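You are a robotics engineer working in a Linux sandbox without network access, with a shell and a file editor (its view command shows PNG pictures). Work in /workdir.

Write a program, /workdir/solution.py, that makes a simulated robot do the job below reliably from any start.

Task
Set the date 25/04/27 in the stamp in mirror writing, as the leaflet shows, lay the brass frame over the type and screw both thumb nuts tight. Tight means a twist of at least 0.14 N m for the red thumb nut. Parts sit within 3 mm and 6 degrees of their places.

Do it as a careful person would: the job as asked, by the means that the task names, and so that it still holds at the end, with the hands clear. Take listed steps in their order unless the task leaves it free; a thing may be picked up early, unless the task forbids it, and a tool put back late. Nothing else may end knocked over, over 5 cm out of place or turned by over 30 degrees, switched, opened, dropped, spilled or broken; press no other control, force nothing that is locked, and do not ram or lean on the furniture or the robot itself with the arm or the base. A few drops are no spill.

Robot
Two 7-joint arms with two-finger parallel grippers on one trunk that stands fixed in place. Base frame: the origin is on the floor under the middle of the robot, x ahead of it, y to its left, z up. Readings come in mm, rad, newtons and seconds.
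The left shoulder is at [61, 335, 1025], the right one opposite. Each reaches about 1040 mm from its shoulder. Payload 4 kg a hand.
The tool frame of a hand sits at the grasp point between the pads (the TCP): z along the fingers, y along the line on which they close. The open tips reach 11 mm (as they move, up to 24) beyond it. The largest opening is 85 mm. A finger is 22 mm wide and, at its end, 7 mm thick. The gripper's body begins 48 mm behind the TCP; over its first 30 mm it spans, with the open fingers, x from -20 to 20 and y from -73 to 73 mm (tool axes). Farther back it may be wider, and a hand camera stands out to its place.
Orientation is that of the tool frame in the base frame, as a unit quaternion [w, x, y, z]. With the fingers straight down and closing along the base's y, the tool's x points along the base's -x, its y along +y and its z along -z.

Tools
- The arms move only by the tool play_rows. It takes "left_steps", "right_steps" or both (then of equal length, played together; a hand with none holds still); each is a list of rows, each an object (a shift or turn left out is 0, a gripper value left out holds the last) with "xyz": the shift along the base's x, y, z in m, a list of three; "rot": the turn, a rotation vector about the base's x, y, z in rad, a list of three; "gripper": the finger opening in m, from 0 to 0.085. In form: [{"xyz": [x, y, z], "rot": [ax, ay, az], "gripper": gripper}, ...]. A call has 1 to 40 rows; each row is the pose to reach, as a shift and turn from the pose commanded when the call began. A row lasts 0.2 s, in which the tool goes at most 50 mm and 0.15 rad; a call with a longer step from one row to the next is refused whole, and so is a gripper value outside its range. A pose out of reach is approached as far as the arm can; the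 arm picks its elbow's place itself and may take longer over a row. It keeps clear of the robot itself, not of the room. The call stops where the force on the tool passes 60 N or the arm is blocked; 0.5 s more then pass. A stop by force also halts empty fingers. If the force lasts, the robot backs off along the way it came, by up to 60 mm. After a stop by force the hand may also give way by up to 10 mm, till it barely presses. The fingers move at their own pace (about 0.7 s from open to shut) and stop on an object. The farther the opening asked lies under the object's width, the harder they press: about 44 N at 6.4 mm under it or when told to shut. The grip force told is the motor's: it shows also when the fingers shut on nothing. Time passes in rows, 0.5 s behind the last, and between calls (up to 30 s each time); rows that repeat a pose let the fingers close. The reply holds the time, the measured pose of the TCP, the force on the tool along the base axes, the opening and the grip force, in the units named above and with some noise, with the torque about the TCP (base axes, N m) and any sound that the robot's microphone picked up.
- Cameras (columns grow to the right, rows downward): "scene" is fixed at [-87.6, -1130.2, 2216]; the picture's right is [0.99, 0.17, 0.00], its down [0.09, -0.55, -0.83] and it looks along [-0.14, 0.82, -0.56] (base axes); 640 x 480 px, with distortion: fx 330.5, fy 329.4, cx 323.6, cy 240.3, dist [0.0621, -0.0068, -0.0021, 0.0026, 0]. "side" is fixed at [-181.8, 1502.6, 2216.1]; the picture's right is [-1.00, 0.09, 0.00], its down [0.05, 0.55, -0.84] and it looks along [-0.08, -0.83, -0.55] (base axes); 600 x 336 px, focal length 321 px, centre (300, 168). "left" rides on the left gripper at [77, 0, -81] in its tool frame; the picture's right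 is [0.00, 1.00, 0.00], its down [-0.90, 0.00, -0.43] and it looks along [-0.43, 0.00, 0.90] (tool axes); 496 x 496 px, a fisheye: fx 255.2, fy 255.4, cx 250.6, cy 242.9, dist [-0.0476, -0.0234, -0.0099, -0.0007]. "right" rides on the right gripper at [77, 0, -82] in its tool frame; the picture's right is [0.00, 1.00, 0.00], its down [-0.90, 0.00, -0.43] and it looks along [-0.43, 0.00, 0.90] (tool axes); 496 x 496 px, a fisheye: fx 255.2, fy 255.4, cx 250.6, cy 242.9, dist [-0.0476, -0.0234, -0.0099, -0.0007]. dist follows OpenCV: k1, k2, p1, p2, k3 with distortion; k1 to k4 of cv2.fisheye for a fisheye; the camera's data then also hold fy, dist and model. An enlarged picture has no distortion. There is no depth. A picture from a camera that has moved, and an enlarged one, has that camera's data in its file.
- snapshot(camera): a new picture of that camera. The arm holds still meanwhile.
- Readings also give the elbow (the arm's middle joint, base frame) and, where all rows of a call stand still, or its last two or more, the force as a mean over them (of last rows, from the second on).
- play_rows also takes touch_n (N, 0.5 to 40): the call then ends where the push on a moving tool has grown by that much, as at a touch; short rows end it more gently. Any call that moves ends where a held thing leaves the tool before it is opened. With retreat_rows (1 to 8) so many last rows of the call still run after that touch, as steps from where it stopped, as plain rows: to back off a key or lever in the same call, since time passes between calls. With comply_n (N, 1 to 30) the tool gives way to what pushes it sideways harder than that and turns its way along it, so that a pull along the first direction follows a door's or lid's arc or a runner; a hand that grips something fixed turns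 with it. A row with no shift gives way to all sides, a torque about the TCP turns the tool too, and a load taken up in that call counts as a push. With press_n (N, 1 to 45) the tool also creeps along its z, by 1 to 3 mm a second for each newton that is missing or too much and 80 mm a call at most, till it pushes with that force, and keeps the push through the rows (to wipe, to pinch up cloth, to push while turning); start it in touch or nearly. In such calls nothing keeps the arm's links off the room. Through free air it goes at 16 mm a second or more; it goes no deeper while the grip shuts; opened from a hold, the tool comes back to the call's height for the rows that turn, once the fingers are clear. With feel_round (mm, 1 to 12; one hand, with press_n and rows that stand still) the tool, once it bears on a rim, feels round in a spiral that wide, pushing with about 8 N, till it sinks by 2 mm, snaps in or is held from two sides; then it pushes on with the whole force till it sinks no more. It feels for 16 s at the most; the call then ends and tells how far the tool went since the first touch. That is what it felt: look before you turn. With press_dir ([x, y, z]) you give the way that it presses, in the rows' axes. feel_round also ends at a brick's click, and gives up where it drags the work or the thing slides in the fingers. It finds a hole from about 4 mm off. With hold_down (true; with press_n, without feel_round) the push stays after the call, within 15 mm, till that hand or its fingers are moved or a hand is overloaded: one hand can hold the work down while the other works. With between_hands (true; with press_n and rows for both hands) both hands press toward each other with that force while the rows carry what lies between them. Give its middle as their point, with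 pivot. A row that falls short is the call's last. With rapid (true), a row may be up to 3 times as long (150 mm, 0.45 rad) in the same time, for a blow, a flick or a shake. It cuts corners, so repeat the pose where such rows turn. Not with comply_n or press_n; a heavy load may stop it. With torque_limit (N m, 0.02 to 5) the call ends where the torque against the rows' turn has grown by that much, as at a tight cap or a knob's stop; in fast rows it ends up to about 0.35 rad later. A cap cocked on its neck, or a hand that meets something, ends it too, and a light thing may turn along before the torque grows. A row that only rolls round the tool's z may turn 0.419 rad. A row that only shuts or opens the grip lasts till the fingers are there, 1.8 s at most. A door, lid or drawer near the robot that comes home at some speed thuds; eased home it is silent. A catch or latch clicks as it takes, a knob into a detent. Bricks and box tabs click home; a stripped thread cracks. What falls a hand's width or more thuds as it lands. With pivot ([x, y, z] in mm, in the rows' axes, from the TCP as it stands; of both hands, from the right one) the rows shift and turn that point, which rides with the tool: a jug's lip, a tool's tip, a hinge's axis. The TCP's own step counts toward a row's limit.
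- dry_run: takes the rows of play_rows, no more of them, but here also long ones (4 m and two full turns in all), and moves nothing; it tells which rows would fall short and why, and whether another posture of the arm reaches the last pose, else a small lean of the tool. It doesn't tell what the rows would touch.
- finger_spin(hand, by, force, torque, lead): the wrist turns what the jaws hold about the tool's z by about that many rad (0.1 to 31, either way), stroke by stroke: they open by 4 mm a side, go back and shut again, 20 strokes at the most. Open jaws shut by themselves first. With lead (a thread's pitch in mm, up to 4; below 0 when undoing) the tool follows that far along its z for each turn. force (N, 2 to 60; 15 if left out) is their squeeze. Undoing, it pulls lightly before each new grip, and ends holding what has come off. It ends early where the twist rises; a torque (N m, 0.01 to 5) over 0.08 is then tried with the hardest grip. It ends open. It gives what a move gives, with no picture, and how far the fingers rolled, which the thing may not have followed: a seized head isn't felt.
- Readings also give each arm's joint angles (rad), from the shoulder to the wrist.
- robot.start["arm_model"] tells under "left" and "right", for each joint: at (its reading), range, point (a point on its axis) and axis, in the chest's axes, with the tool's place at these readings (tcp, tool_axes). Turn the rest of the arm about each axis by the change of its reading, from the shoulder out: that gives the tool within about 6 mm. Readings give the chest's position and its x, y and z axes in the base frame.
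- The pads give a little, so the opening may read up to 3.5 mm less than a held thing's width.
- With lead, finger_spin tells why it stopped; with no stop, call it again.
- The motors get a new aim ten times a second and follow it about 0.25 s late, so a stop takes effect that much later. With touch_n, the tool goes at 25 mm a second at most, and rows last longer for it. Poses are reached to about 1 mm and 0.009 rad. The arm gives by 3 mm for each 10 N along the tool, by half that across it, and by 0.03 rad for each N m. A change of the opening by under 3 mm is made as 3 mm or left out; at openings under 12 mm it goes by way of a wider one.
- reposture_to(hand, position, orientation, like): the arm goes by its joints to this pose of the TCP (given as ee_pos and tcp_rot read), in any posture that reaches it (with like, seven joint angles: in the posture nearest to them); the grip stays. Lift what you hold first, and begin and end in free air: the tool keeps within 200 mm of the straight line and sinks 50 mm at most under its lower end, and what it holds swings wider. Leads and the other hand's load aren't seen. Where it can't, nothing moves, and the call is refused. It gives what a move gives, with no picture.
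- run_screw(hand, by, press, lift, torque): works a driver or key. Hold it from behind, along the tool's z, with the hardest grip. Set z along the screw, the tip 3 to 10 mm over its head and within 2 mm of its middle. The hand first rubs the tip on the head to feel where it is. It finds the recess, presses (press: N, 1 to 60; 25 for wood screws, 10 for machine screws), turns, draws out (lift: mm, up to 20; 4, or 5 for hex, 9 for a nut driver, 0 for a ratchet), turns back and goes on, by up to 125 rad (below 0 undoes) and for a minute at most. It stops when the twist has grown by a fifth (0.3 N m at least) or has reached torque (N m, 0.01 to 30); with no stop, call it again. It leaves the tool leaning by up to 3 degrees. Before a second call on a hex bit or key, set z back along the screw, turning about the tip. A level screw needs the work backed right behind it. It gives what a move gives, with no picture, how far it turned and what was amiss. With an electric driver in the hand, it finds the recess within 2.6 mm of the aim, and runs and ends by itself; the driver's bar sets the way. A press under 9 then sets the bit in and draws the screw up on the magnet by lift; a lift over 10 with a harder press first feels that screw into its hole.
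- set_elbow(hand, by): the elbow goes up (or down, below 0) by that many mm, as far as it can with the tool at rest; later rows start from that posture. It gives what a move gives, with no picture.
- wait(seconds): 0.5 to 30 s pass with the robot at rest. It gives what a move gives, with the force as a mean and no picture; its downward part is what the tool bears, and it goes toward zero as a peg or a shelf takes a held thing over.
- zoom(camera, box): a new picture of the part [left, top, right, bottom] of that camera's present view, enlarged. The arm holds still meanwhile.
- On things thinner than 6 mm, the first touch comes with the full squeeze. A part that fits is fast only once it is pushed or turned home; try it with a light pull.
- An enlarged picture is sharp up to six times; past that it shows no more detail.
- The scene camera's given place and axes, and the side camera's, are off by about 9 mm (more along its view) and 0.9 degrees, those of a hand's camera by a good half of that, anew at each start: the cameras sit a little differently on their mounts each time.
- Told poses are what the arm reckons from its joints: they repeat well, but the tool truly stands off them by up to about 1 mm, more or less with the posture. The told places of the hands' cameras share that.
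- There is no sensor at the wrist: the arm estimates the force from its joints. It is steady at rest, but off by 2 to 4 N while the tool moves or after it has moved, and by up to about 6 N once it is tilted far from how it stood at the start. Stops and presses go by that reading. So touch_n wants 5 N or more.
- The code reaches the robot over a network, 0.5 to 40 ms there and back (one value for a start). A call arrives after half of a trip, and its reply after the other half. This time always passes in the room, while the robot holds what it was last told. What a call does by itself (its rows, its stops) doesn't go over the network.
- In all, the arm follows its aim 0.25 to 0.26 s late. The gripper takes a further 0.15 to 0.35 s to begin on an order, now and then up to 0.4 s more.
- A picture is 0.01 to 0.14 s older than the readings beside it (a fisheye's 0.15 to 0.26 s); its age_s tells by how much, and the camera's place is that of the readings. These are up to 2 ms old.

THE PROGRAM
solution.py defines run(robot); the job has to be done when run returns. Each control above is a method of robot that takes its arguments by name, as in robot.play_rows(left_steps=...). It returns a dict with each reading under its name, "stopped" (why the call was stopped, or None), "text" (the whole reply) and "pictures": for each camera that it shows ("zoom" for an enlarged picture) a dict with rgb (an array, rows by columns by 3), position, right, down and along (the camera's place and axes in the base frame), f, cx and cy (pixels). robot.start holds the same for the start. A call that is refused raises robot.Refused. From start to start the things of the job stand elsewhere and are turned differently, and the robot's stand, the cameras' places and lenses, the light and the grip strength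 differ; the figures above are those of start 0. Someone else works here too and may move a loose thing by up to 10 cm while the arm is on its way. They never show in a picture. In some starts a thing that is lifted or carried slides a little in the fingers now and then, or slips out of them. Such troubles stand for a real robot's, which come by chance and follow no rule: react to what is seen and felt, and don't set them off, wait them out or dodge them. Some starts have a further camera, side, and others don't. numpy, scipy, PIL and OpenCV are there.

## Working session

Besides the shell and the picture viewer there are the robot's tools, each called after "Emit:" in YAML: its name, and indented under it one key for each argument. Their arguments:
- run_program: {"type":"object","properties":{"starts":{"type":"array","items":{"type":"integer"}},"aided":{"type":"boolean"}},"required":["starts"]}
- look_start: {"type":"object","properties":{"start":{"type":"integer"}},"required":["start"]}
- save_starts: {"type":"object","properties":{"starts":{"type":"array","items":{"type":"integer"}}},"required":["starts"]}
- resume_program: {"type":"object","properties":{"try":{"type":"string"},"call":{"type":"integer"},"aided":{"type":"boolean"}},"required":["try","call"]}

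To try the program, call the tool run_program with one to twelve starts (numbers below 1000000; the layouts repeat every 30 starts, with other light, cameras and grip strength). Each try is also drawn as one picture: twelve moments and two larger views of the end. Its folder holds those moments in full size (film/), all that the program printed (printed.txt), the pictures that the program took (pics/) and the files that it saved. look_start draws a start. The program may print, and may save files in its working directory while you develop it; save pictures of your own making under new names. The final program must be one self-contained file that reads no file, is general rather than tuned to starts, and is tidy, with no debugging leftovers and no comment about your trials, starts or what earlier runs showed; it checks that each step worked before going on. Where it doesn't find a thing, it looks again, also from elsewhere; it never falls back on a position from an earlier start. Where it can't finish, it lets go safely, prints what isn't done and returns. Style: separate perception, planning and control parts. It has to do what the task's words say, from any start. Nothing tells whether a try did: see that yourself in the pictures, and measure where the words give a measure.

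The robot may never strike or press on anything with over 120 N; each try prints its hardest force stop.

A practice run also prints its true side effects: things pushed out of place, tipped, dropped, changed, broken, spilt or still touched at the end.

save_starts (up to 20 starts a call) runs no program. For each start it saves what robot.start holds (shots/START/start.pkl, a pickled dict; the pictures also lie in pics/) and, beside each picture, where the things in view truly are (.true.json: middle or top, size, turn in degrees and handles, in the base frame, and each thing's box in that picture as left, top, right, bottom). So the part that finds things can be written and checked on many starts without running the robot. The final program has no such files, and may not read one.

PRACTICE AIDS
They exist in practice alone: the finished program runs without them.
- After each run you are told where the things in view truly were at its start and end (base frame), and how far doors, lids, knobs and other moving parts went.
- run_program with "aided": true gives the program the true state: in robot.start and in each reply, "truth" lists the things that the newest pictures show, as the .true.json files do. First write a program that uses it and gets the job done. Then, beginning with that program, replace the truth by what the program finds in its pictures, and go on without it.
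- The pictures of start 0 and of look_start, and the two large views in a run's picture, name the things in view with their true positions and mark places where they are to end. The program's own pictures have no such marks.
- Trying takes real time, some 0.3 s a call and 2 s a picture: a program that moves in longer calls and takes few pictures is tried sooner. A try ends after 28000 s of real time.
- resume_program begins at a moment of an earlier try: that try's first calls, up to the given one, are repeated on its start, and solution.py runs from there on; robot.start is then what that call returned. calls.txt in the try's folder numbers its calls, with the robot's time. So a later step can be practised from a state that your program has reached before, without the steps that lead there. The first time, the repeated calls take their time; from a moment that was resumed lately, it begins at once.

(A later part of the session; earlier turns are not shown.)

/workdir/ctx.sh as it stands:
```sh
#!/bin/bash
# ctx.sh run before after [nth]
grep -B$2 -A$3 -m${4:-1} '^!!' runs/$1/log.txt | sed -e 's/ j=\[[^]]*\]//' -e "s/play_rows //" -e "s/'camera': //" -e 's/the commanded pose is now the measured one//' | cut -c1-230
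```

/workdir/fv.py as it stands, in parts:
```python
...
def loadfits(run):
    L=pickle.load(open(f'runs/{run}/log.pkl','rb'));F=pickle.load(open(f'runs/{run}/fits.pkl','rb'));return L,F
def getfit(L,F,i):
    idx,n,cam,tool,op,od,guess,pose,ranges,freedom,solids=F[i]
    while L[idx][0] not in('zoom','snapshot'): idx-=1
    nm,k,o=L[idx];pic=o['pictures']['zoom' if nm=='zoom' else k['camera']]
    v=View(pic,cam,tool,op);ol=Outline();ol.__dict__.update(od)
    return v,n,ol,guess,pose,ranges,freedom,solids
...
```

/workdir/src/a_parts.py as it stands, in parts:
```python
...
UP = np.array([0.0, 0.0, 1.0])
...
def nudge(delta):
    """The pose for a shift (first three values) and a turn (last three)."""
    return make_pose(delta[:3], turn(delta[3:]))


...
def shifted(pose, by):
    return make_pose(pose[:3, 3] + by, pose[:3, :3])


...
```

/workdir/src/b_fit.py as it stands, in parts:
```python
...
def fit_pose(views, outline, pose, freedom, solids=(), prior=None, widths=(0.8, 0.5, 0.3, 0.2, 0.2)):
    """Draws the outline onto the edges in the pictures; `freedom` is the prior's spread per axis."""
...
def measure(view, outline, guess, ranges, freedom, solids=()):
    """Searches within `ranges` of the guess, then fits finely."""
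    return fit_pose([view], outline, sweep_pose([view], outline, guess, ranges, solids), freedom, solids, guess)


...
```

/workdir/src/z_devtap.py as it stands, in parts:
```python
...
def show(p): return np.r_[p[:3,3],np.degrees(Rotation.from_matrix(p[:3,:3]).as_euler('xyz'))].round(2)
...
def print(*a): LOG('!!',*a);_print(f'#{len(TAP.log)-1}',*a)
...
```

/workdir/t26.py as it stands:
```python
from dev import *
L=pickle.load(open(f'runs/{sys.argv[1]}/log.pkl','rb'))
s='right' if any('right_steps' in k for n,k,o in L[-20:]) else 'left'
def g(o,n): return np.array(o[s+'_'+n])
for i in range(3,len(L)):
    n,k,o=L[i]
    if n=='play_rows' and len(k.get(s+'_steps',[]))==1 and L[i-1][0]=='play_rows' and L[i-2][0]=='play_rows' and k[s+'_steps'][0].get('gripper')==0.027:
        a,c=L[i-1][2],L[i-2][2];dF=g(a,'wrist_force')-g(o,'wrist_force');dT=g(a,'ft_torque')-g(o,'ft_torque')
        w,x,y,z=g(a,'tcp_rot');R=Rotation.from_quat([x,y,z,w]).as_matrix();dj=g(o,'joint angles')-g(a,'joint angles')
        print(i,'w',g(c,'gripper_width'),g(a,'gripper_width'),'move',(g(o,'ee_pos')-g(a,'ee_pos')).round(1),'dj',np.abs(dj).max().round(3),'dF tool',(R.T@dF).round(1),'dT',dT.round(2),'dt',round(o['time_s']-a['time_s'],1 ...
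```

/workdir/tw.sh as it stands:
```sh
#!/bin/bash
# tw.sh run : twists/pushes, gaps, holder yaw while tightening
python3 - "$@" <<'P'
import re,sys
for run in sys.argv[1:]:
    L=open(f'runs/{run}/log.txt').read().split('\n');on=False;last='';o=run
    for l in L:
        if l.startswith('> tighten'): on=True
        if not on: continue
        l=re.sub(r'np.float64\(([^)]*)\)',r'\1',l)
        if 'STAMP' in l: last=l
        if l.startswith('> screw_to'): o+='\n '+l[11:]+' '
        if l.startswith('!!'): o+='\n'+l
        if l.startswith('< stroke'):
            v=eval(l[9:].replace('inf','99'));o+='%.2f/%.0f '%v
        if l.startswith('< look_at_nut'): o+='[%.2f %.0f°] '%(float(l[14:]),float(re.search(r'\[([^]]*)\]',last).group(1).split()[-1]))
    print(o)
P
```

Emit:
resume_program:
  try: "012_start62"
  call: 308

```text
start 62: the program ran to its end; ended at 1090 s after 272 calls; force stops 0; side effects: none; picture: runs/018_start62/film.png
truly, at the start (base frame, mm): date stamp holder middle [783.0, 199.0, 745.0], turned -73.0 degrees; zero type middle [688.0, 377.0, 744.0], turned -91.0 degrees; two type middle [687.0, 301.0, 744.0], turned -91.0 degrees; two type middle [686.0, 263.0, 744.0], turned -91.0 degrees; four type middle [685.0, 187.0, 744.0], turned -91.0 degrees; five type middle [632.0, 378.0, 744.0], turned -91.0 degrees; seven type middle [632.0, 340.0, 744.0], turned -91.0 degrees; slash type middle [630.0, 264.0, 744.0], turned -91.0 degrees; slash type middle [630.0, 226.0, 744.0], turned -91.0 degrees; brass clamp frame middle [685.0, -33.0, 732.0], turned -89.0 degrees; red thumb nut middle [799.0, 11.0, 726.0], turned 54.0 degrees; red thumb nut middle [591.0, 43.0, 726.0], turned 111.0 degrees; eight type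 middle [631.0, 302.0, 744.0], turned -91.0 degrees; one type middle [688.0, 339.0, 744.0], turned -91.0 degrees; type rack middle [659.0, 282.0, 726.0], turned -91.0 degrees; drinking water tap middle [270.0, 465.0, 807.0], turned to 0.0 degrees (shut 0.0, open 25.0)
truly, at the end (base frame, mm): date stamp holder middle [758.0, 265.0, 745.0], turned -91.0 degrees; zero type middle [757.0, 256.0, 760.0], turned -90.0 degrees; two type middle [757.0, 202.0, 760.0], turned -91.0 degrees; two type middle [758.0, 310.0, 760.0], turned -91.0 degrees; four type middle [758.0, 274.0, 760.0], turned -91.0 degrees; five type middle [757.0, 220.0, 760.0], turned -91.0 degrees; seven type middle [758.0, 328.0, 760.0], turned -91.0 degrees; slash type middle [757.0, 238.0, 760.0], turned -91.0 degrees; slash type middle [758.0, 292.0, 760.0], turned -91.0 degrees; brass clamp frame middle [757.0, 266.0, 758.0], turned -91.0 degrees; red thumb nut middle [756.0, 176.0, 767.0], turned 3.0 degrees; red thumb nut middle [759.0, 354.0, 767.0], turned 163.0 degrees; three type middle [685.0, 225.0, 744.0], turned -91.0 degrees; one type middle [688.0, 339.0, 744.0], turned -91.0 degrees; type rack middle [658.0, 282.0, 726.0], turned -91.0 degrees; eight type middle [631.0, 302.0, 744.0], turned -91.0 degrees
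truly, parts that move: drinking water tap turns from 0 (shut) to 25 (open) degrees: 0 at the start, 0 to 0 on the way, 0 at the end
#272 Traceback (most recent call last):
  File "solution.py", line 1745, in run
    try: globals().get('RESUME',_run)(TAP)
         ~~~~~~~~~~~~~~~~~~~~~~~~~~~~^^^^^
  File "solution.py", line 1757, in RESUME
    experiment(job)
    ~~~~~~~~~~^^^^^
  File "solution.py", line 1760, in experiment
    job.run_nut_down(1);job.run_nut_down(-1);job.tighten()
                                             ~~~~~~~~~~~^^
  File "solution.py", line 1715, in g
    return f(self,*a,**k)
  File "solution.py", line 1701, in g
    o=f(self,*a,**k)
  File "solution.py", line 1659, in tighten
    self.inspect()
    ~~~~~~~~~~~~^^
  File "solution.py", line 1701, in g
    o=f(self,*a,**k)
  File "solution.py", line 1394, in inspect
    raise Trouble("the stamp does not look as it should")
<run_path>.Trouble: the stamp does not look as it should
```

```bash
cd /workdir; sed -i "s|%.2f/%.0f |%.2f/%+.0f |" tw.sh; ./tw.sh 018_start62; ./ctx.sh 018_start62 22 0; python3 t26.py 018_start62 | tail -40; cat fv.py
```

```text
018_start62
 [-1, 0.095, 3] [0.11 -90°] -0.01/-1 0.05/+1 0.00/-1 [0.03 -90°] 0.03/-0 -0.02/+0 0.00/-0 [-0.10 -90°] 0.00/-0 -0.01/+1 0.00/+1 [-0.20 -90°] -0.01/-1 0.00/-2 0.01/+1 [-0.34 -90°] 0.00/+0 -0.02/+0 -0.06/+1 [-0.44 -90°] -0.01/-1 0.03/-0 0.06/+1 [-0.58 -90°] 0.16/+0 [-0.62 -90°] 
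 [1, 0.095, 3] [0.25 -90°] 0.06/+2 0.06/-1 0.07/-1 [0.87 -90°] 0.06/-1 0.06/+1 0.06/+2 [0.90 -90°] 0.08/-0 0.10/-0 [0.82 -91°] 
 [-1, 0.205, 6] [-0.64 -91°] -0.04/-0 0.11/-0 0.25/+1 [-0.64 -91°] 
 [1, 0.205, 6] [0.72 -91°] 0.10/-1 0.11/-1 0.11/+0 0.11/+0 0.09/-0 0.10/+1 [0.85 -91°] 0.08/+0 0.09/-0 0.16/-1 0.11/+1 0.05/+1 0.03/+1 [0.76 -91°] 0.11/-1 0.15/-0 0.16/-0 0.18/+0 0.18/-0 0.23/+1 [0.77 -91°] 
!! Traceback (most recent call last):
    fit311 STAMP [ 790.    258.07  755.28    0.     -0.   -111.75] d [-1.85  0.86  0.01 -0.   -0.   -0.1 ] q=0.39 n=23
    fit312 STAMP [ 793.46  256.63  755.28    0.     -0.   -115.2 ] d [-1.9  -0.16  0.01  0.   -0.   -0.55] q=0.18 n=17
    fit313 STAMP [ 795.43  251.64  755.26    0.     -0.   -118.39] d [ 1.73 -0.85 -0.01  0.    0.   -0.73] q=0.32 n=19
    fit314 STAMP [ 800.96  250.61  755.28    0.     -0.   -120.76] d [-0.03 -0.14  0.01 -0.   -0.   -0.11] q=0.39 n=18
    fit315 STAMP [ 803.99  248.01  755.28    0.     -0.   -123.93] d [ 0.58 -0.83  0.01 -0.   -0.   -0.27] q=0.24 n=17
    fit316 STAMP [ 809.42  245.55  755.27    0.     -0.   -125.98] d [-0.52  0.37 -0.    0.   -0.    0.68] q=0.37 n=19
    fit317 STAMP [ 813.7   242.91  755.27    0.     -0.   -130.53] d [-1.11  0.66 -0.    0.   -0.   -0.88] q=0.47 n=19
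    fit318 STAMP [ 815.37  241.53  755.33    0.     -0.   -132.44] d [-1.14 -1.89  0.06 -0.   -0.    0.21] q=0.21 n=19
    fit319 STAMP [ 819.82  236.53  755.26    0.     -0.   -135.37] d [-0.6   0.08 -0.01  0.   -0.    0.29] q=0.35 n=23
    fit320 STAMP [756.84 262.45 755.21  -0.    -0.   -90.9 ] d [-0.01  0.   -0.02  0.    0.    0.  ] q=0.95 n=22
    fit321 NUT [756.46 174.13 776.48   0.     0.    89.1 ] d [ 0.69 -1.   -1.23 -0.    0.   -0.  ] q=0.77 n=70
    fit322 BUSH [756.56 174.14 776.48   0.     0.    89.1 ] d [ 0.01 -0.11 -0.    0.    0.    0.  ] q=0.95 n=42
    fit323 TIP [756.56 174.14 774.87   0.     0.    89.1 ] d [ 0.    0.    1.89  0.   -0.    0.  ] q=1.00 n=13
  #269 t=1083.5 {'left_steps': 5, 'touch_n': 14.0} p=[755.3, 169.4, 792.0] F=[0.7, -0.3, -0.1] T=[0.18, 0.12, 0.06] w=26.7 g=0.1 
< look_at_nut 0.7703190773193
> inspect []
> look_at_holder []
  #270 t=1088.6 {'left_steps': 23} p=[756.4, 254.4, 839.9] F=[-0.6, -1.6, 0.1] T=[0.48, -0.14, -0.04] w=85.2 g=0.0 
  #271 t=1090.0 {'left_steps': 4} p=[756.7, 261.7, 840.6] F=[0.0, 0.6, 1.1] T=[0.01, 0.0, -0.09] w=85.2 g=0.0 
  #272 zoom {'left', 'box': [194, 77, 303, 361]}
    fit324 STAMP [757.59 262.55 755.45  -0.    -0.   -91.09] d [-0.12  0.75  0.24  0.    0.   -0.2 ] q=0.46 n=166
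    fit325 STAMP [758.   262.53 755.74  -0.    -0.   -90.7 ] d [0.01 0.41 0.29 0.   0.   0.39] q=0.50 n=166
!! Traceback (most recent call last):
104 w 19.2 19.2 move [0.1 0.  0.1] dj 0.002 dF tool [-1.8 -3.9 -9.5] dT [-0.04  0.18  0.  ] dt 1.5
110 w 19.2 19.2 move [ 0.   0.  -0.1] dj 0.003 dF tool [  1.3  -4.2 -11.1] dT [-0.02  0.11 -0.01] dt 1.6
113 w 19.2 19.2 move [-0.1  0.  -0.1] dj 0.002 dF tool [ -0.3  -4.1 -11.7] dT [-0.03  0.15  0.  ] dt 1.5
116 w 19.2 19.2 move [ 0.   0.  -0.1] dj 0.0 dF tool [-1.9 -2.6 -8.9] dT [-0.05  0.13  0.01] dt 1.5
122 w 19.2 19.5 move [ 0.   0.  -0.1] dj 0.002 dF tool [  0.9  -4.4 -10. ] dT [0.05 0.12 0.  ] dt 1.9
125 w 19.5 19.5 move [ 0.   0.  -0.2] dj 0.002 dF tool [ -0.1  -3.4 -10.1] dT [-0.02  0.14 -0.02] dt 1.8
128 w 19.5 19.5 move [-0.1  0.1 -0.1] dj 0.002 dF tool [-2.  -4.  -9.2] dT [-0.04  0.09 -0.06] dt 1.9
134 w 19.5 19.5 move [ 0.  -0.1  0. ] dj 0.002 dF tool [  0.8  -4.5 -11.9] dT [-0.06  0.18 -0.01] dt 1.5
137 w 19.5 19.5 move [ 0.   0.  -0.1] dj 0.002 dF tool [ -0.3  -4.1 -10.7] dT [0.   0.15 0.03] dt 1.6
140 w 19.5 19.5 move [0. 0. 0.] dj 0.003 dF tool [-1.8 -2.4 -9.4] dT [-0.11  0.24  0.06] dt 1.5
146 w 19.5 19.5 move [ 0.  -0.1 -0.1] dj 0.004 dF tool [ 1.5 -3.2 -9.7] dT [-0.18  0.04  0.16] dt 1.9
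156 w 20.7 19.5 move [-0.1  0.   0. ] dj 0.002 dF tool [-0.6  2.1 -8.6] dT [-0.06  0.1   0.06] dt 1.6
159 w 19.5 19.2 move [-0.1  0.   0. ] dj 0.006 dF tool [ -0.4   4.3 -11.6] dT [0.09 0.11 0.06] dt 1.5
162 w 19.2 19.2 move [-0.1  0.1  0. ] dj 0.004 dF tool [  1.    5.2 -11.2] dT [0.07 0.11 0.07] dt 1.6
168 w 19.2 19.2 move [-0.1  0.   0. ] dj 0.005 dF tool [ -1.8   5.5 -11.2] dT [0.13 0.12 0.06] dt 1.5
171 w 19.5 19.5 move [0.  0.1 0.1] dj 0.005 dF tool [-0.4  5.7 -9.6] dT [0.09 0.11 0.06] dt 1.6
174 w 19.5 19.5 move [0.1 0.  0.2] dj 0.005 dF tool [ 0.2  4.3 -8.6] dT [0.16 0.04 0.06] dt 1.5
180 w 19.2 19.2 move [ 0.  -0.1  0.1] dj 0.006 dF tool [ -2.6   5.  -10.6] dT [0.11 0.12 0.08] dt 1.6
183 w 19.5 19.5 move [-0.1  0.   0. ] dj 0.005 dF tool [ -0.    4.5 -10.6] dT [0.08 0.11 0.1 ] dt 1.5
193 w 20.4 20.1 move [-0.1 -0.1 -0.1] dj 0.004 dF tool [ -0.1  -4.9 -10.7] dT [-0.1   0.14 -0.04] dt 1.6
196 w 20.1 19.5 move [-0.1  0.1 -0.1] dj 0.003 dF tool [ -0.4  -2.9 -10.5] dT [-0.06  0.08  0.11] dt 1.5
199 w 19.5 20.1 move [ 0.2 -0.1  0.1] dj 0.004 dF tool [ 1.1 -5.  -9.4] dT [-0.12  0.04  0.23] dt 1.6
209 w 20.7 20.7 move [-0.1  0.   0. ] dj 0.005 dF tool [ -2.8   3.6 -11.1] dT [0.08 0.13 0.1 ] dt 1.9
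212 w 20.7 20.7 move [-0.1 -0.1  0. ] dj 0.007 dF tool [ -1.6   4.6 -11.4] dT [0.05 0.14 0.11] dt 1.5
215 w 20.7 20.7 move [-0.1  0.   0. ] dj 0.006 dF tool [ -0.9   5.4 -10.1] dT [0.08 0.12 0.11] dt 2.1
218 w 20.7 20.7 move [0.  0.  0.1] dj 0.006 dF tool [-0.7  5.9 -9.7] dT [0.08 0.17 0.11] dt 1.5
221 w 20.7 20.7 move [-0.1  0.2 -0.1] dj 0.005 dF tool [  0.6   5.3 -10.2] dT [0.08 0.11 0.09] dt 1.9
224 w 20.7 20.7 move [0.  0.1 0. ] dj 0.007 dF tool [ 1.1  5.1 -9.3] dT [0.12 0.12 0.1 ] dt 1.5
230 w 20.7 20.7 move [0.  0.  0.1] dj 0.003 dF tool [-2.9  3.2 -9.9] dT [0.12 0.14 0.08] dt 2.0
233 w 20.7 20.7 move [-0.1  0.   0. ] dj 0.005 dF tool [ -1.8   5.  -10.7] dT [0.09 0.11 0.09] dt 1.8
236 w 20.7 20.7 move [-0.1  0.1  0. ] dj 0.007 dF tool [ -0.6   5.6 -11.6] dT [0.11 0.18 0.16] dt 1.6
239 w 20.7 20.7 move [-0.1  0.   0. ] dj 0.007 dF tool [-0.1  5.2 -9.6] dT [0.1  0.14 0.11] dt 2.0
242 w 20.7 20.4 move [0.  0.1 0. ] dj 0.004 dF tool [ 0.6  5.4 -9.7] dT [0.07 0.16 0.05] dt 1.5
245 w 20.4 19.5 move [0. 0. 0.] dj 0.004 dF tool [ 0.4  3.5 -9.4] dT [0.03 0.05 0.03] dt 1.6
251 w 19.5 19.5 move [-0.2  0.  -0.1] dj 0.008 dF tool [ -2.1   4.2 -11.4] dT [0.1  0.16 0.11] dt 1.5
254 w 19.5 19.5 move [-0.1  0.   0. ] dj 0.005 dF tool [ -0.8   5.  -10.7] dT [0.04 0.1  0.15] dt 1.6
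257 w 19.5 19.5 move [-0.2  0.1  0. ] dj 0.005 dF tool [ -0.4   4.4 -10.8] dT [0.11 0.1  0.16] dt 1.6
260 w 19.5 19.5 move [0. 0. 0.] dj 0.006 dF tool [ 0.2  4.1 -9.8] dT [0.13 0.06 0.18] dt 2.0
263 w 19.5 19.5 move [ 0.  -0.1 -0.2] dj 0.002 dF tool [  0.4   4.5 -10.5] dT [0.1  0.07 0.18] dt 1.6
266 w 19.5 19.5 move [-0.1  0.   0. ] dj 0.004 dF tool [ 0.7  4.9 -9.7] dT [0.09 0.09 0.23] dt 1.4
from dev import *
def loadfits(run):
    L=pickle.load(open(f'runs/{run}/log.pkl','rb'));F=pickle.load(open(f'runs/{run}/fits.pkl','rb'));return L,F
def getfit(L,F,i):
    idx,n,cam,tool,op,od,guess,pose,ranges,freedom,solids=F[i]
    while L[idx][0] not in('zoom','snapshot'): idx-=1
    nm,k,o=L[idx];pic=o['pictures']['zoom' if nm=='zoom' else k['camera']]
    v=View(pic,cam,tool,op);ol=Outline();ol.__dict__.update(od)
    return v,n,ol,guess,pose,ranges,freedom,solids
if __name__=='__main__':
    ims=[]
    for a in sys.argv[1:]:
        run,ids=a.split(':');L,F=loadfits(run)
        for i in ids.split(','):
            v,n,ol,guess,pose,ranges,freedom,solids=getfit(L,F,int(i))
            sc=min(2,640/max(v.rgb.shape[:2]))
            im=overlay(v,[(ol,pose,*solids)],sc);cv2.putText(im,f'{run[4:]} {i} {n}',(3,14),0,.45,(255,255,0),1);ims.append(im)
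    sheet(ims,cols=min(3,len(ims)))
```

```bash
cd /workdir && python3 fv.py 018_start62:325,320,322,323; sed -n 1,400p src/b_fit.py | sed -n '1,330p'
```

```text
# ======================================================================================
# Perception: pictures, outlines of the parts, and fitting the one to the other
# ======================================================================================

BRIGHT, DARK = (0.58, 0.58, 0.58), (-0.58, -0.58, -0.58)
WHITE, RED, ANY = (0.0, 0.3, 1.0), (0.8, -0.9, -0.3), (0.0, 0.0, 0.0)
YELLOW, GREEN = (0.41, 0.41, -0.82), (0.0, 1.0, 0.0)


class View:
    """A picture, with the camera's pose and the solids of the gripper that hide part of it."""

    def __init__(self, picture, camera, tool, opening):
        self.rgb = picture["rgb"]
        self.lens = picture
        self.camera, self.tool, self.opening = camera, tool, opening
        self.solids = [(tool, gripper_boxes(opening))]

    def project(self, points):
        return project(self.lens, self.camera, points)

    def sees(self, points, solids=(), border=3):
        pixels = self.project(points)
        height, width = self.rgb.shape[:2]
        seen = np.all((pixels > border) & (pixels < [width - 1 - border, height - 1 - border]), axis=1)
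        if is_fisheye(self.lens):
            seen &= np.hypot(*(pixels - [self.lens["cx"], self.lens["cy"]]).T) < 0.47 * width
        for pose, boxes in [*self.solids, *solids]:
            seen[seen] = ~blocked(self.camera[:3, 3], points[seen], pose, boxes)
        return seen

    def pixels_per_mm(self, point):
        return self.lens["f"] / max(20.0, (point - self.camera[:3, 3]) @ self.camera[:3, 2])


def is_fisheye(lens):
    return lens.get("model") == "fisheye"


def project(lens, camera, points):
    x, y, z = ((points - camera[:3, 3]) @ camera[:3, :3]).T
    if is_fisheye(lens):
        radius = np.hypot(x, y) + 1e-9
        angle = np.minimum(np.arctan2(radius, z), 1.3)
        scale = angle * np.polyval([*lens["dist"][::-1], 1.0], angle ** 2) / radius
    else:
        scale = 1.0 / np.maximum(z, 1e-3)
    return np.stack([lens["cx"] + lens["f"] * x * scale,
                     lens["cy"] + lens.get("fy", lens["f"]) * y * scale], axis=1)


def blocked(eye, points, pose, boxes):
    """Which of the points lie behind one of the boxes (given in the axes of `pose`)."""
    inverse = np.linalg.inv(pose)
    start = transform(inverse, eye)
    rays = transform(inverse, points) - start
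    rays[np.abs(rays) < 1e-9] = 1e-9
    hidden = np.zeros(len(points), bool)
    for low, high in boxes:
        first, second = (np.array(low) - start) / rays, (np.array(high) - start) / rays
        enter, leave = np.minimum(first, second).max(axis=1), np.maximum(first, second).min(axis=1)
        hidden |= (enter < leave) & (enter < 1.0) & (leave > 0.0)
    return hidden


def with_mirrored(boxes):
    return boxes + [((low[0], -high[1], low[2]), (high[0], -low[1], high[2])) for low, high in boxes]


def finger_boxes(opening):
    half, tip = opening / 2, tip_length(opening)
    return with_mirrored([((-11.5, half - 0.2, tip - 38), (11.5, half + 7.5, tip - 1)),
                          ((-9, half + 6, tip - 40), (9, half + 17, tip - 7)),
                          ((-21, half + 1, tip - 56), (21, half + 30, tip - 37))])


def gripper_boxes(opening):
    links = with_mirrored([((-21, opening / 4, -62), (21, 76, tip_length(opening) - 50))])
    return finger_boxes(opening) + links + [((-40, -45, -140), (40, 45, -56))]


class Outline:
    """A part's edges as samples. Each knows its direction and the colour of the face that it bounds."""

    def __init__(self, boxes=()):
        self.boxes = list(boxes)
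        self.points, self.tangents, self.inward, self.colours, self.walls = (np.zeros((0, 3)) for _ in range(5))
        self.play = np.zeros(0)

    def add(self, points, tangents, inward, colour, wall):
        """Where a `wall` of the face's own colour is in sight below an edge, its foot is the edge."""
        for name, values in (("points", points), ("tangents", tangents), ("inward", inward),
                             ("colours", colour), ("walls", -wall * UP)):
            setattr(self, name, np.vstack([getattr(self, name), np.broadcast_to(values, points.shape)]))
        self.play = np.r_[self.play, np.zeros(len(points))]

    def line(self, start, end, count, inward=UP, colour=ANY, wall=0.0):
        start, end = np.array(start, float), np.array(end, float)
        shares = (np.arange(count)[:, None] + 1.0) / (count + 1)
        self.add(start + (end - start) * shares, (end - start) / np.linalg.norm(end - start), inward, colour, wall)

    def rectangle(self, centre, half, counts, colour=ANY, wall=0.0):
        (x, y, z), (a, b) = centre, half
        for side in (-1, 1):
            self.line((x - a, y + side * b, z), (x + a, y + side * b, z), counts[0], (0, -side, 0), colour, wall)
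            self.line((x + side * a, y - b, z), (x + side * a, y + b, z), counts[1], (-side, 0, 0), colour, wall)

    def circle(self, centre, radius, count, colour=ANY, wall=0.0, arc=2 * np.pi):
        angles = arc * ((np.arange(count) + 0.5) / count - 0.5)
        outward = np.stack([np.cos(angles), np.sin(angles), 0 * angles], axis=1)
        self.add(centre + radius * outward, np.cross(UP, outward), -outward, colour, wall)

    def include(self, other, place, edges=True, play=0.0):
        """Adds a part that lies within `play` of this place; without its edges it only hides what is behind."""
        self.boxes += [(np.add(low, place[:3, 3]), np.add(high, place[:3, 3])) for low, high in other.boxes]
        if edges:
            self.points = np.vstack([self.points, other.points + place[:3, 3]])
            self.play = np.r_[self.play, other.play + play]
            for name in ("tangents", "inward", "colours", "walls"):
                setattr(self, name, np.vstack([getattr(self, name), getattr(other, name)]))

    def seen_from(self, eye):
        """The samples' places for a camera at `eye`, in the part's axes."""
        facing = np.sum((eye - self.points) * self.inward, axis=1) < 0
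        return self.points + self.walls * facing[:, None]


def finger_outline(opening):
    outline, tip = Outline(), tip_length(opening)
    for side in (-1, 1):
        face, out = side * (opening / 2 + 0.1), np.array([0, side, 0])
        rubber, back = face + side * 1.4, face + side * 6.4
        outline.line((11, rubber, tip - 38), (11, rubber, tip - 5), 14, out, BRIGHT)
        outline.line((11, back, tip - 37), (11, back, tip - 14), 10, -out, BRIGHT)
        outline.line((11, rubber, tip - 37.7), (11, back, tip - 37.7), 5)
        outline.line((10, face, tip - 2.35), (10, back, tip - 2.35), 6, -UP)
        outline.line((-11, face, tip - 30), (-11, face, tip - 5), 10, (1, 0, 0), DARK)
        outline.line((-6, face, tip), (6, face, tip), 5, -UP, DARK)
    return outline


def stud_outline():
    outline = Outline([((-3.5, -3.5, 0.5), (3.5, 3.5, STUD_HEIGHT - 1.5))])
    outline.circle((0, 0, STUD_HEIGHT), 2.0, 12)
    return outline


def face_outline():
    (a, b), foot = STEM_HALF, FOOT_HALF[1]
    outline = Outline([((0.6 - a, 0.6 - b, -STEM_HEIGHT), (a - 0.6, b - 0.6, -0.6)),
                       ((0.6 - a, 0.6 - foot, 0.6 - TYPE_HEIGHT), (a - 0.6, foot - 0.6, -0.6 - STEM_HEIGHT))])
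    outline.rectangle((0, 0, 0), (7.0, 8.3), (7, 8), WHITE, wall=0.8)
    return outline


def oval(y, a, b):
    return [(a * np.sin(angle), y + b * np.cos(angle)) for angle in np.linspace(0, 2 * np.pi, 17)]


# The characters' strokes, as they print.
STROKES = {
    "0": oval(0, 4.0, 6.0),
    "1": [(-2.7, 3.2), (1, 6), (1, -6)],
    "2": [(-3.8, 3.3), (-2.8, 4.9), (-0.7, 6), (1.6, 5.7), (3.3, 4.4), (3.8, 2.5), (3.2, 0.8), (-4, -6), (4, -6)],
    "3": [(-3.4, 4.7), (-0.5, 6), (2.5, 4.9), (3.1, 2.8), (1.2, 0.5), (-0.6, 0.3), (1.7, -0.1), (3.8, -2.6),
          (2.5, -5.2), (-0.5, -6.1), (-4, -4.2)],
    "4": [(2, -6), (2, 5.8), (-4.3, -2.4), (4.5, -2.4)],
    "5": [(3.5, 6), (-2.9, 6), (-3.1, 0.5), (-0.6, 1.5), (1.7, 1.1), (3.5, -0.3), (4.1, -2.5), (3.2, -4.6),
          (1.1, -5.9), (-1.7, -5.8), (-3.7, -4.1)],
    "7": [(-4.2, 6), (4, 6), (-1.2, -6)],
    "8": oval(3.1, 3.4, 2.8)[:9] + oval(-2.9, 4.0, 3.1) + oval(3.1, 3.4, 2.8)[8:],
    "/": [(2.5, 6), (-2.5, -6)],
}


def type_outline(character):
    """A type with its foot and its mirrored character, whose round strokes are seen slantwise along x."""
    outline, (a, foot) = face_outline(), FOOT_HALF
    for side in (-1, 1):
        x, bottom = side * (a - 0.1), 0.4 - TYPE_HEIGHT
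        outline.line((x, -foot, bottom), (x, foot, bottom), 10, UP, YELLOW)
        for y in (0.2 - foot, foot - 0.2):
            outline.line((x, y, bottom), (x, y, -STEM_HEIGHT), 6, (0, -np.sign(y), 0), YELLOW)
    corners = np.array([(-x, y, 0.6) for x, y in STROKES[character]])
    for start, end in zip(corners, corners[1:]):
        length = np.linalg.norm(end - start)
        for across in np.cross([UP, -UP], end - start) / length:
            edge = across * [1.45, 1, 0] / np.linalg.norm(across * [1.2, 1, 0])
            outline.line(start + edge, end + edge, max(1, int(length / 1.2) - 1), -across, DARK)
    return outline


def frame_outline():
    (a, b), (c, d), low = FRAME_HALF, WINDOW_HALF, 0.6 - FRAME_THICKNESS
    outline = Outline([((0.6 - a, d + 0.6, low), (a - 0.6, b - 0.7, -0.6)),
                       ((0.6 - a, 0.7 - b, low), (a - 0.6, -d - 0.6, -0.6)),
                       ((c + 0.6, -d - 1, low), (a - 0.7, d + 1, -0.6)),
                       ((0.7 - a, -d - 1, low), (-c - 0.6, d + 1, -0.6))])
    outline.rectangle((0, 0, 0), (103.7, 17.75), (44, 10))
    outline.rectangle((0, 0, 0), WINDOW_HALF, (30, 6))
    for x in (-STUD_X, STUD_X):
        outline.circle((x, 0, 0), 3.75, 16)
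    return outline


def bush_outline():
    """The brass bush in a nut's top."""
    outline = Outline()
    outline.circle((0, 0, 0), 5.2, 24, GREEN)
    outline.circle((0, 0, 0), 3.27, 18, DARK)
    return outline


def nut_outline():
    outline = bush_outline()
    outline.boxes = [((-a, -b, 1.5 - NUT_HEIGHT), (a, b, -1.5)) for a, b in ((8.6, 3.6), (3.6, 8.6), (6.6, 6.6))]
    outline.circle((0, 0, -0.9), 10.4, 28, RED, wall=11.35)
    return outline


def tip_outline():
    """What shows of a stud's tip down in a nut's bore: its rim on the side away from the camera."""
    outline = Outline()
    outline.circle((0, 0, 0), 2.0, 13, BRIGHT, arc=2.1)
    return outline


STUD, FACE, FRAME = stud_outline(), face_outline(), frame_outline()
NUT, BUSH, TIP = nut_outline(), bush_outline(), tip_outline()


def stamp_outline(types=0, frame=False, nuts=()):
    """The holder with its first so many types, perhaps the frame, and nuts at these ends."""
    outline = Outline()
    if frame:
        outline.include(FRAME, make_pose(FRAME_SEAT * UP))
    else:
        outline.rectangle((0, 0, 0), (102.84, 18.77), (40, 10))
    for index in range(types):
        outline.include(FACE, type_seat(index), edges=types == len(DATE) and not frame, play=0.5)
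    for index in range(types, len(DATE)):
        outline.rectangle((type_seat(index)[0, 3], 0, 0), POCKET_HALF, (3, 5), DARK)
    for end in (-1, 1):
        if end in nuts:
            outline.boxes.append(((end * STUD_X - 11, -11, FRAME_SEAT), (end * STUD_X + 11, 11, THREAD_START)))
        else:
            outline.include(STUD, nut_seat(end, 0), play=0.8 * frame)
    return outline


class EdgeSearch:
    """How strong an edge one picture shows at each distance from the expected edges of a part."""

    def __init__(self, view, outline, pose, reach, solids):
        local = outline.seen_from(transform(np.linalg.inv(pose), view.camera[:3, 3]))
        points = transform(pose, local)
        seen = view.sees(points, [*solids, (pose, outline.boxes)])
        points, local = points[seen], local[seen]
        self.count = len(points)
        if not self.count:
            return
        self.scale = view.pixels_per_mm(points.mean(axis=0))
        self.play = outline.play[seen] * self.scale
        pixels = view.project(points)

        def pixel_motion(directions):
            return (view.project(points + 0.01 * directions @ pose[:3, :3].T) - pixels) / 0.01

        along = pixel_motion(outline.tangents[seen])
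        along /= np.linalg.norm(along, axis=1, keepdims=True) + 1e-9
        normal = np.stack([-along[:, 1], along[:, 0]], axis=1)
        normal *= np.where(np.sum(normal * pixel_motion(outline.inward[seen]), axis=1) < 0, -1, 1)[:, None]
        by_shift = np.stack([np.sum(normal * pixel_motion(axis), axis=1) for axis in np.eye(3)], axis=1)
        self.jacobian = np.hstack([by_shift, np.cross(local, by_shift)])

        span = max(2.5, reach * self.scale, 2 * self.play.max())
        self.step = max(0.4, span / 40)
        offsets = np.arange(-np.ceil(span / self.step) - 1, np.ceil(span / self.step) + 1.5) * self.step
        blur = max(0.9, 0.7 * self.step)
        image = cv2.GaussianBlur(np.sqrt(view.rgb.astype(np.float32) + 4), (0, 0), blur)
        values = 0.0
        for aside in np.array([-1, 0, 1]) * np.clip(0.25 * self.scale, 0.7, 2.0):
            grid = (pixels + aside * along)[:, None] + offsets[:, None] * normal[:, None]
            values = values + cv2.remap(image, grid.astype(np.float32), None, cv2.INTER_LINEAR,
                                        borderMode=cv2.BORDER_REPLICATE) / 3
        slope = (values[:, 2:] - values[:, :-2]) * blur / self.step
        colours = outline.colours[seen]
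        strength = np.where(colours.any(axis=1)[:, None], np.einsum("nmc,nc->nm", slope, colours).clip(0),
                            np.linalg.norm(slope, axis=2))
        self.offsets, self.raw = offsets[1:-1], strength
        self.strength = strength / (strength + 1.0)

    def support(self, deltas):
        """The summed edge strength under the outline after each of these nudges."""
        columns = np.rint((deltas @ self.jacobian.T - self.offsets[0]) / self.step).astype(int)
        inside = (columns >= 0) & (columns < len(self.offsets))
        return (self.strength[np.arange(self.count), columns * inside] * inside).sum(axis=1)

    def nearest(self, width):
        """Each sample's offset to the best edge near it, in pixels, and that edge's strength."""
        raw, rows = self.raw, np.arange(self.count)
        peaks = (raw[:, 1:-1] >= raw[:, :-2]) & (raw[:, 1:-1] > raw[:, 2:])
        scores = peaks * self.strength[:, 1:-1] * np.exp(-0.5 * (self.offsets[1:-1] / width[:, None]) ** 2)
        best = scores.argmax(axis=1) + 1
        before, here, after = (raw[rows, best + k] for k in (-1, 0, 1))
        between = np.clip(0.5 * (after - before) / (2 * here - before - after + 1e-9), -0.5, 0.5)
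        return self.offsets[best] + between * self.step, self.strength[rows, best] * (scores.max(axis=1) > 0)


class Fit:
    """A fitted pose, the share of the visible samples that found their edge, and their number."""

    def __init__(self, pose, quality, count):
        self.pose, self.quality, self.count = pose, quality, count
        self.good = quality >= 0.6 and count >= 12


def edge_searches(views, outline, pose, reach, solids):
    searches = [EdgeSearch(view, outline, pose, reach, solids) for view in views]
    return [search for search in searches if search.count]


def sweep_pose(views, outline, pose, ranges, solids=()):
    """Tries a grid of nudges within `ranges` and returns the pose whose edges are best supported."""
    ranges = np.array(ranges, float)
    size = np.linalg.norm(outline.points, axis=1).max()
    extents = ranges * [1, 1, 1, size, size, size]
    searches = edge_searches(views, outline, pose, np.linalg.norm(extents) + 0.5, solids)
    step = max(0.15, (np.prod(2 * extents[extents > 0]) / 6000) ** (1 / np.count_nonzero(extents)))
    axes = [np.linspace(-limit, limit, 2 * int(np.ceil(extent / step)) + 1) for limit, extent in zip(ranges, extents)]
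```

View /workdir/pics/m.png

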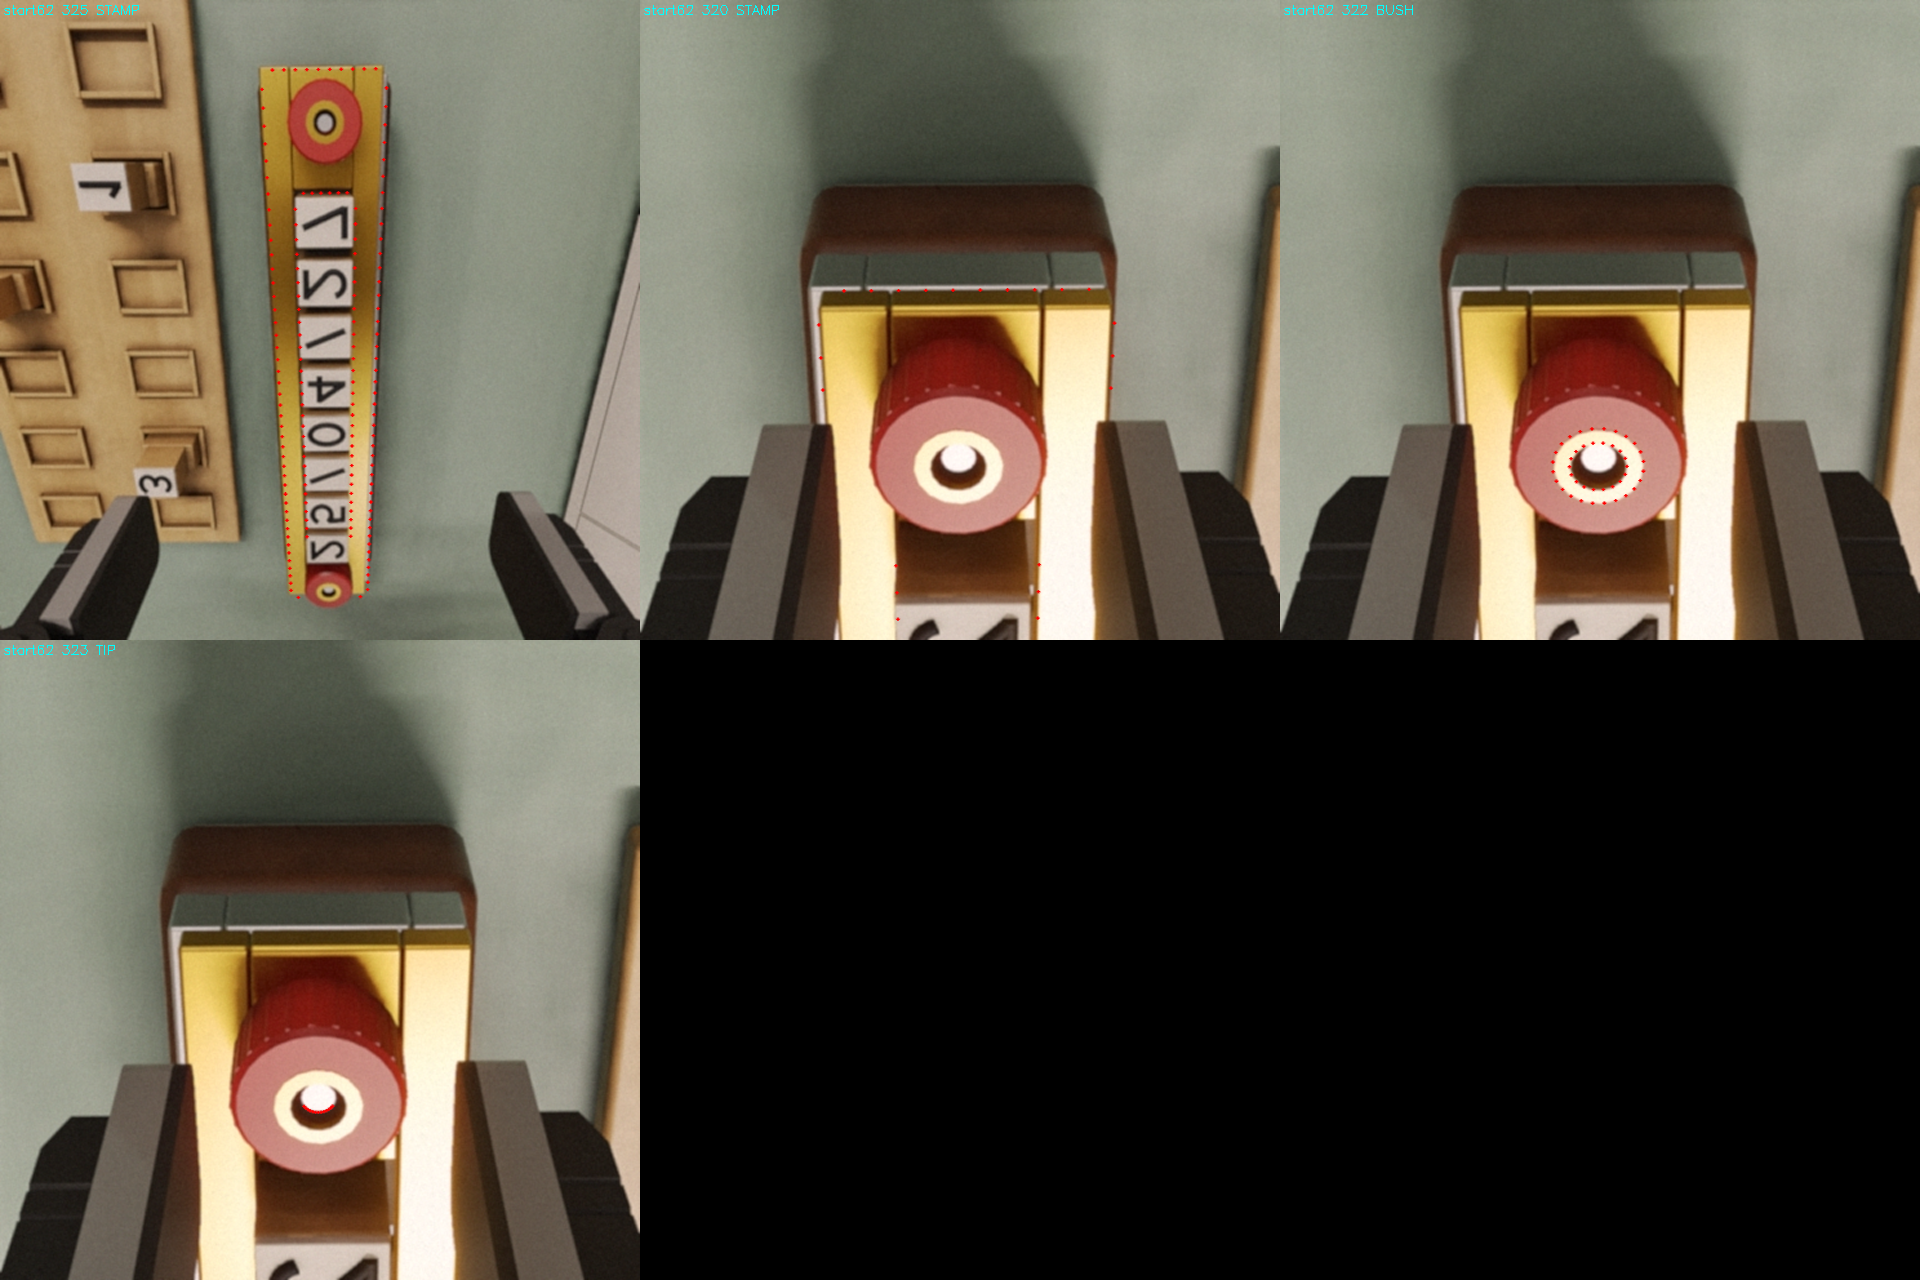

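```bash
cd /workdir && sed -n '330,362p' src/b_fit.py; cat > t28.py <<'E'
from fv import *
L,F=loadfits('018_start62')
v,n,ol,guess,pose,ranges,freedom,solids=getfit(L,F,324)
for dz in(0,-1,-2):
  for fz in (0.3,3):
    g=shifted(guess,dz*UP)
    f=measure(v,ol,g,ranges,freedom);f=measure(v,ol,f.pose,np.divide(ranges,4),[5,5,fz,0,0,.05]);print(dz,fz,show(f.pose),round(f.quality,2))
for dy in (-1,0,1):
  for da in (-.01,0,.01):
    f=fit_pose([v],ol,guess@nudge(np.array([-2.5,dy,-1.5,0,0,da])),[2,2,1,0,0,.02]);print(dy,da,show(f.pose),round(f.quality,2))
E
python3 t28.py
```

```text
    axes = [np.linspace(-limit, limit, 2 * int(np.ceil(extent / step)) + 1) for limit, extent in zip(ranges, extents)]
    deltas = np.stack(np.meshgrid(*axes), axis=-1).reshape(-1, 6)
    if not searches:
        return pose
    return pose @ nudge(deltas[sum(search.support(deltas) for search in searches).argmax()])


def fit_pose(views, outline, pose, freedom, solids=(), prior=None, widths=(0.8, 0.5, 0.3, 0.2, 0.2)):
    """Draws the outline onto the edges in the pictures; `freedom` is the prior's spread per axis."""
    prior = pose if prior is None else prior
    stiffness = 1.0 / np.maximum(freedom, [1e-4, 1e-4, 1e-4, 1e-7, 1e-7, 1e-7]) ** 2
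    quality, count = 0.0, 0
    for width in widths:
        matrix, vector, hits = np.diag(stiffness), stiffness * difference(pose, prior), []
        for search in edge_searches(views, outline, pose, 2.5 * width, solids):
            pixels = np.hypot(max(1.0, width * search.scale), search.play)
            offsets, strength = search.nearest(pixels)
            variance = 0.6 ** 2 + (0.1 * search.scale) ** 2 + (0.5 * search.play) ** 2
            weights = strength / (1 + (1.5 * offsets / pixels) ** 2) ** 2 / variance
            matrix += search.jacobian.T @ (weights[:, None] * search.jacobian)
            vector += search.jacobian.T @ (weights * offsets)
            hits.extend((strength > 0.2) & (np.abs(offsets) < max(0.8, 0.3 * search.scale) + search.play))
        if not hits:
            break
        pose = pose @ nudge(np.linalg.solve(matrix, vector))
        quality, count = float(np.mean(hits)), len(hits)
    return Fit(pose, quality, count)


def measure(view, outline, guess, ranges, freedom, solids=()):
    """Searches within `ranges` of the guess, then fits finely."""
    return fit_pose([view], outline, sweep_pose([view], outline, guess, ranges, solids), freedom, solids, guess)

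0 0.3 [758.   262.53 755.74  -0.    -0.   -90.7 ] 0.5
0 3 [757.76 262.12 758.62  -0.    -0.   -90.83] 0.66
-1 0.3 [757.34 263.52 754.31  -0.    -0.   -90.97] 0.55
-1 3 [757.37 263.42 754.88  -0.    -0.   -90.97] 0.54
-2 0.3 [757.16 263.7  752.92  -0.    -0.   -90.81] 0.67
-2 3 [757.17 263.71 752.65  -0.    -0.   -90.8 ] 0.69
-1 -0.01 [756.3  263.95 755.23  -0.    -0.   -91.2 ] 0.43
-1 0 [756.37 265.04 756.08  -0.    -0.   -91.03] 0.45
-1 0.01 [756.24 264.14 753.5   -0.    -0.   -90.15] 0.3
0 -0.01 [757.02 264.25 753.08  -0.    -0.   -91.1 ] 0.54
0 0 [757.04 264.11 752.82  -0.    -0.   -90.89] 0.64
0 0.01 [756.93 263.9  755.32  -0.    -0.   -90.51] 0.63
1 -0.01 [757.65 264.87 755.73  -0.    -0.   -91.14] 0.45
1 0 [758.03 264.98 756.18  -0.    -0.   -90.76] 0.46
1 0.01 [757.82 263.71 753.5   -0.    -0.   -90.38] 0.51
```

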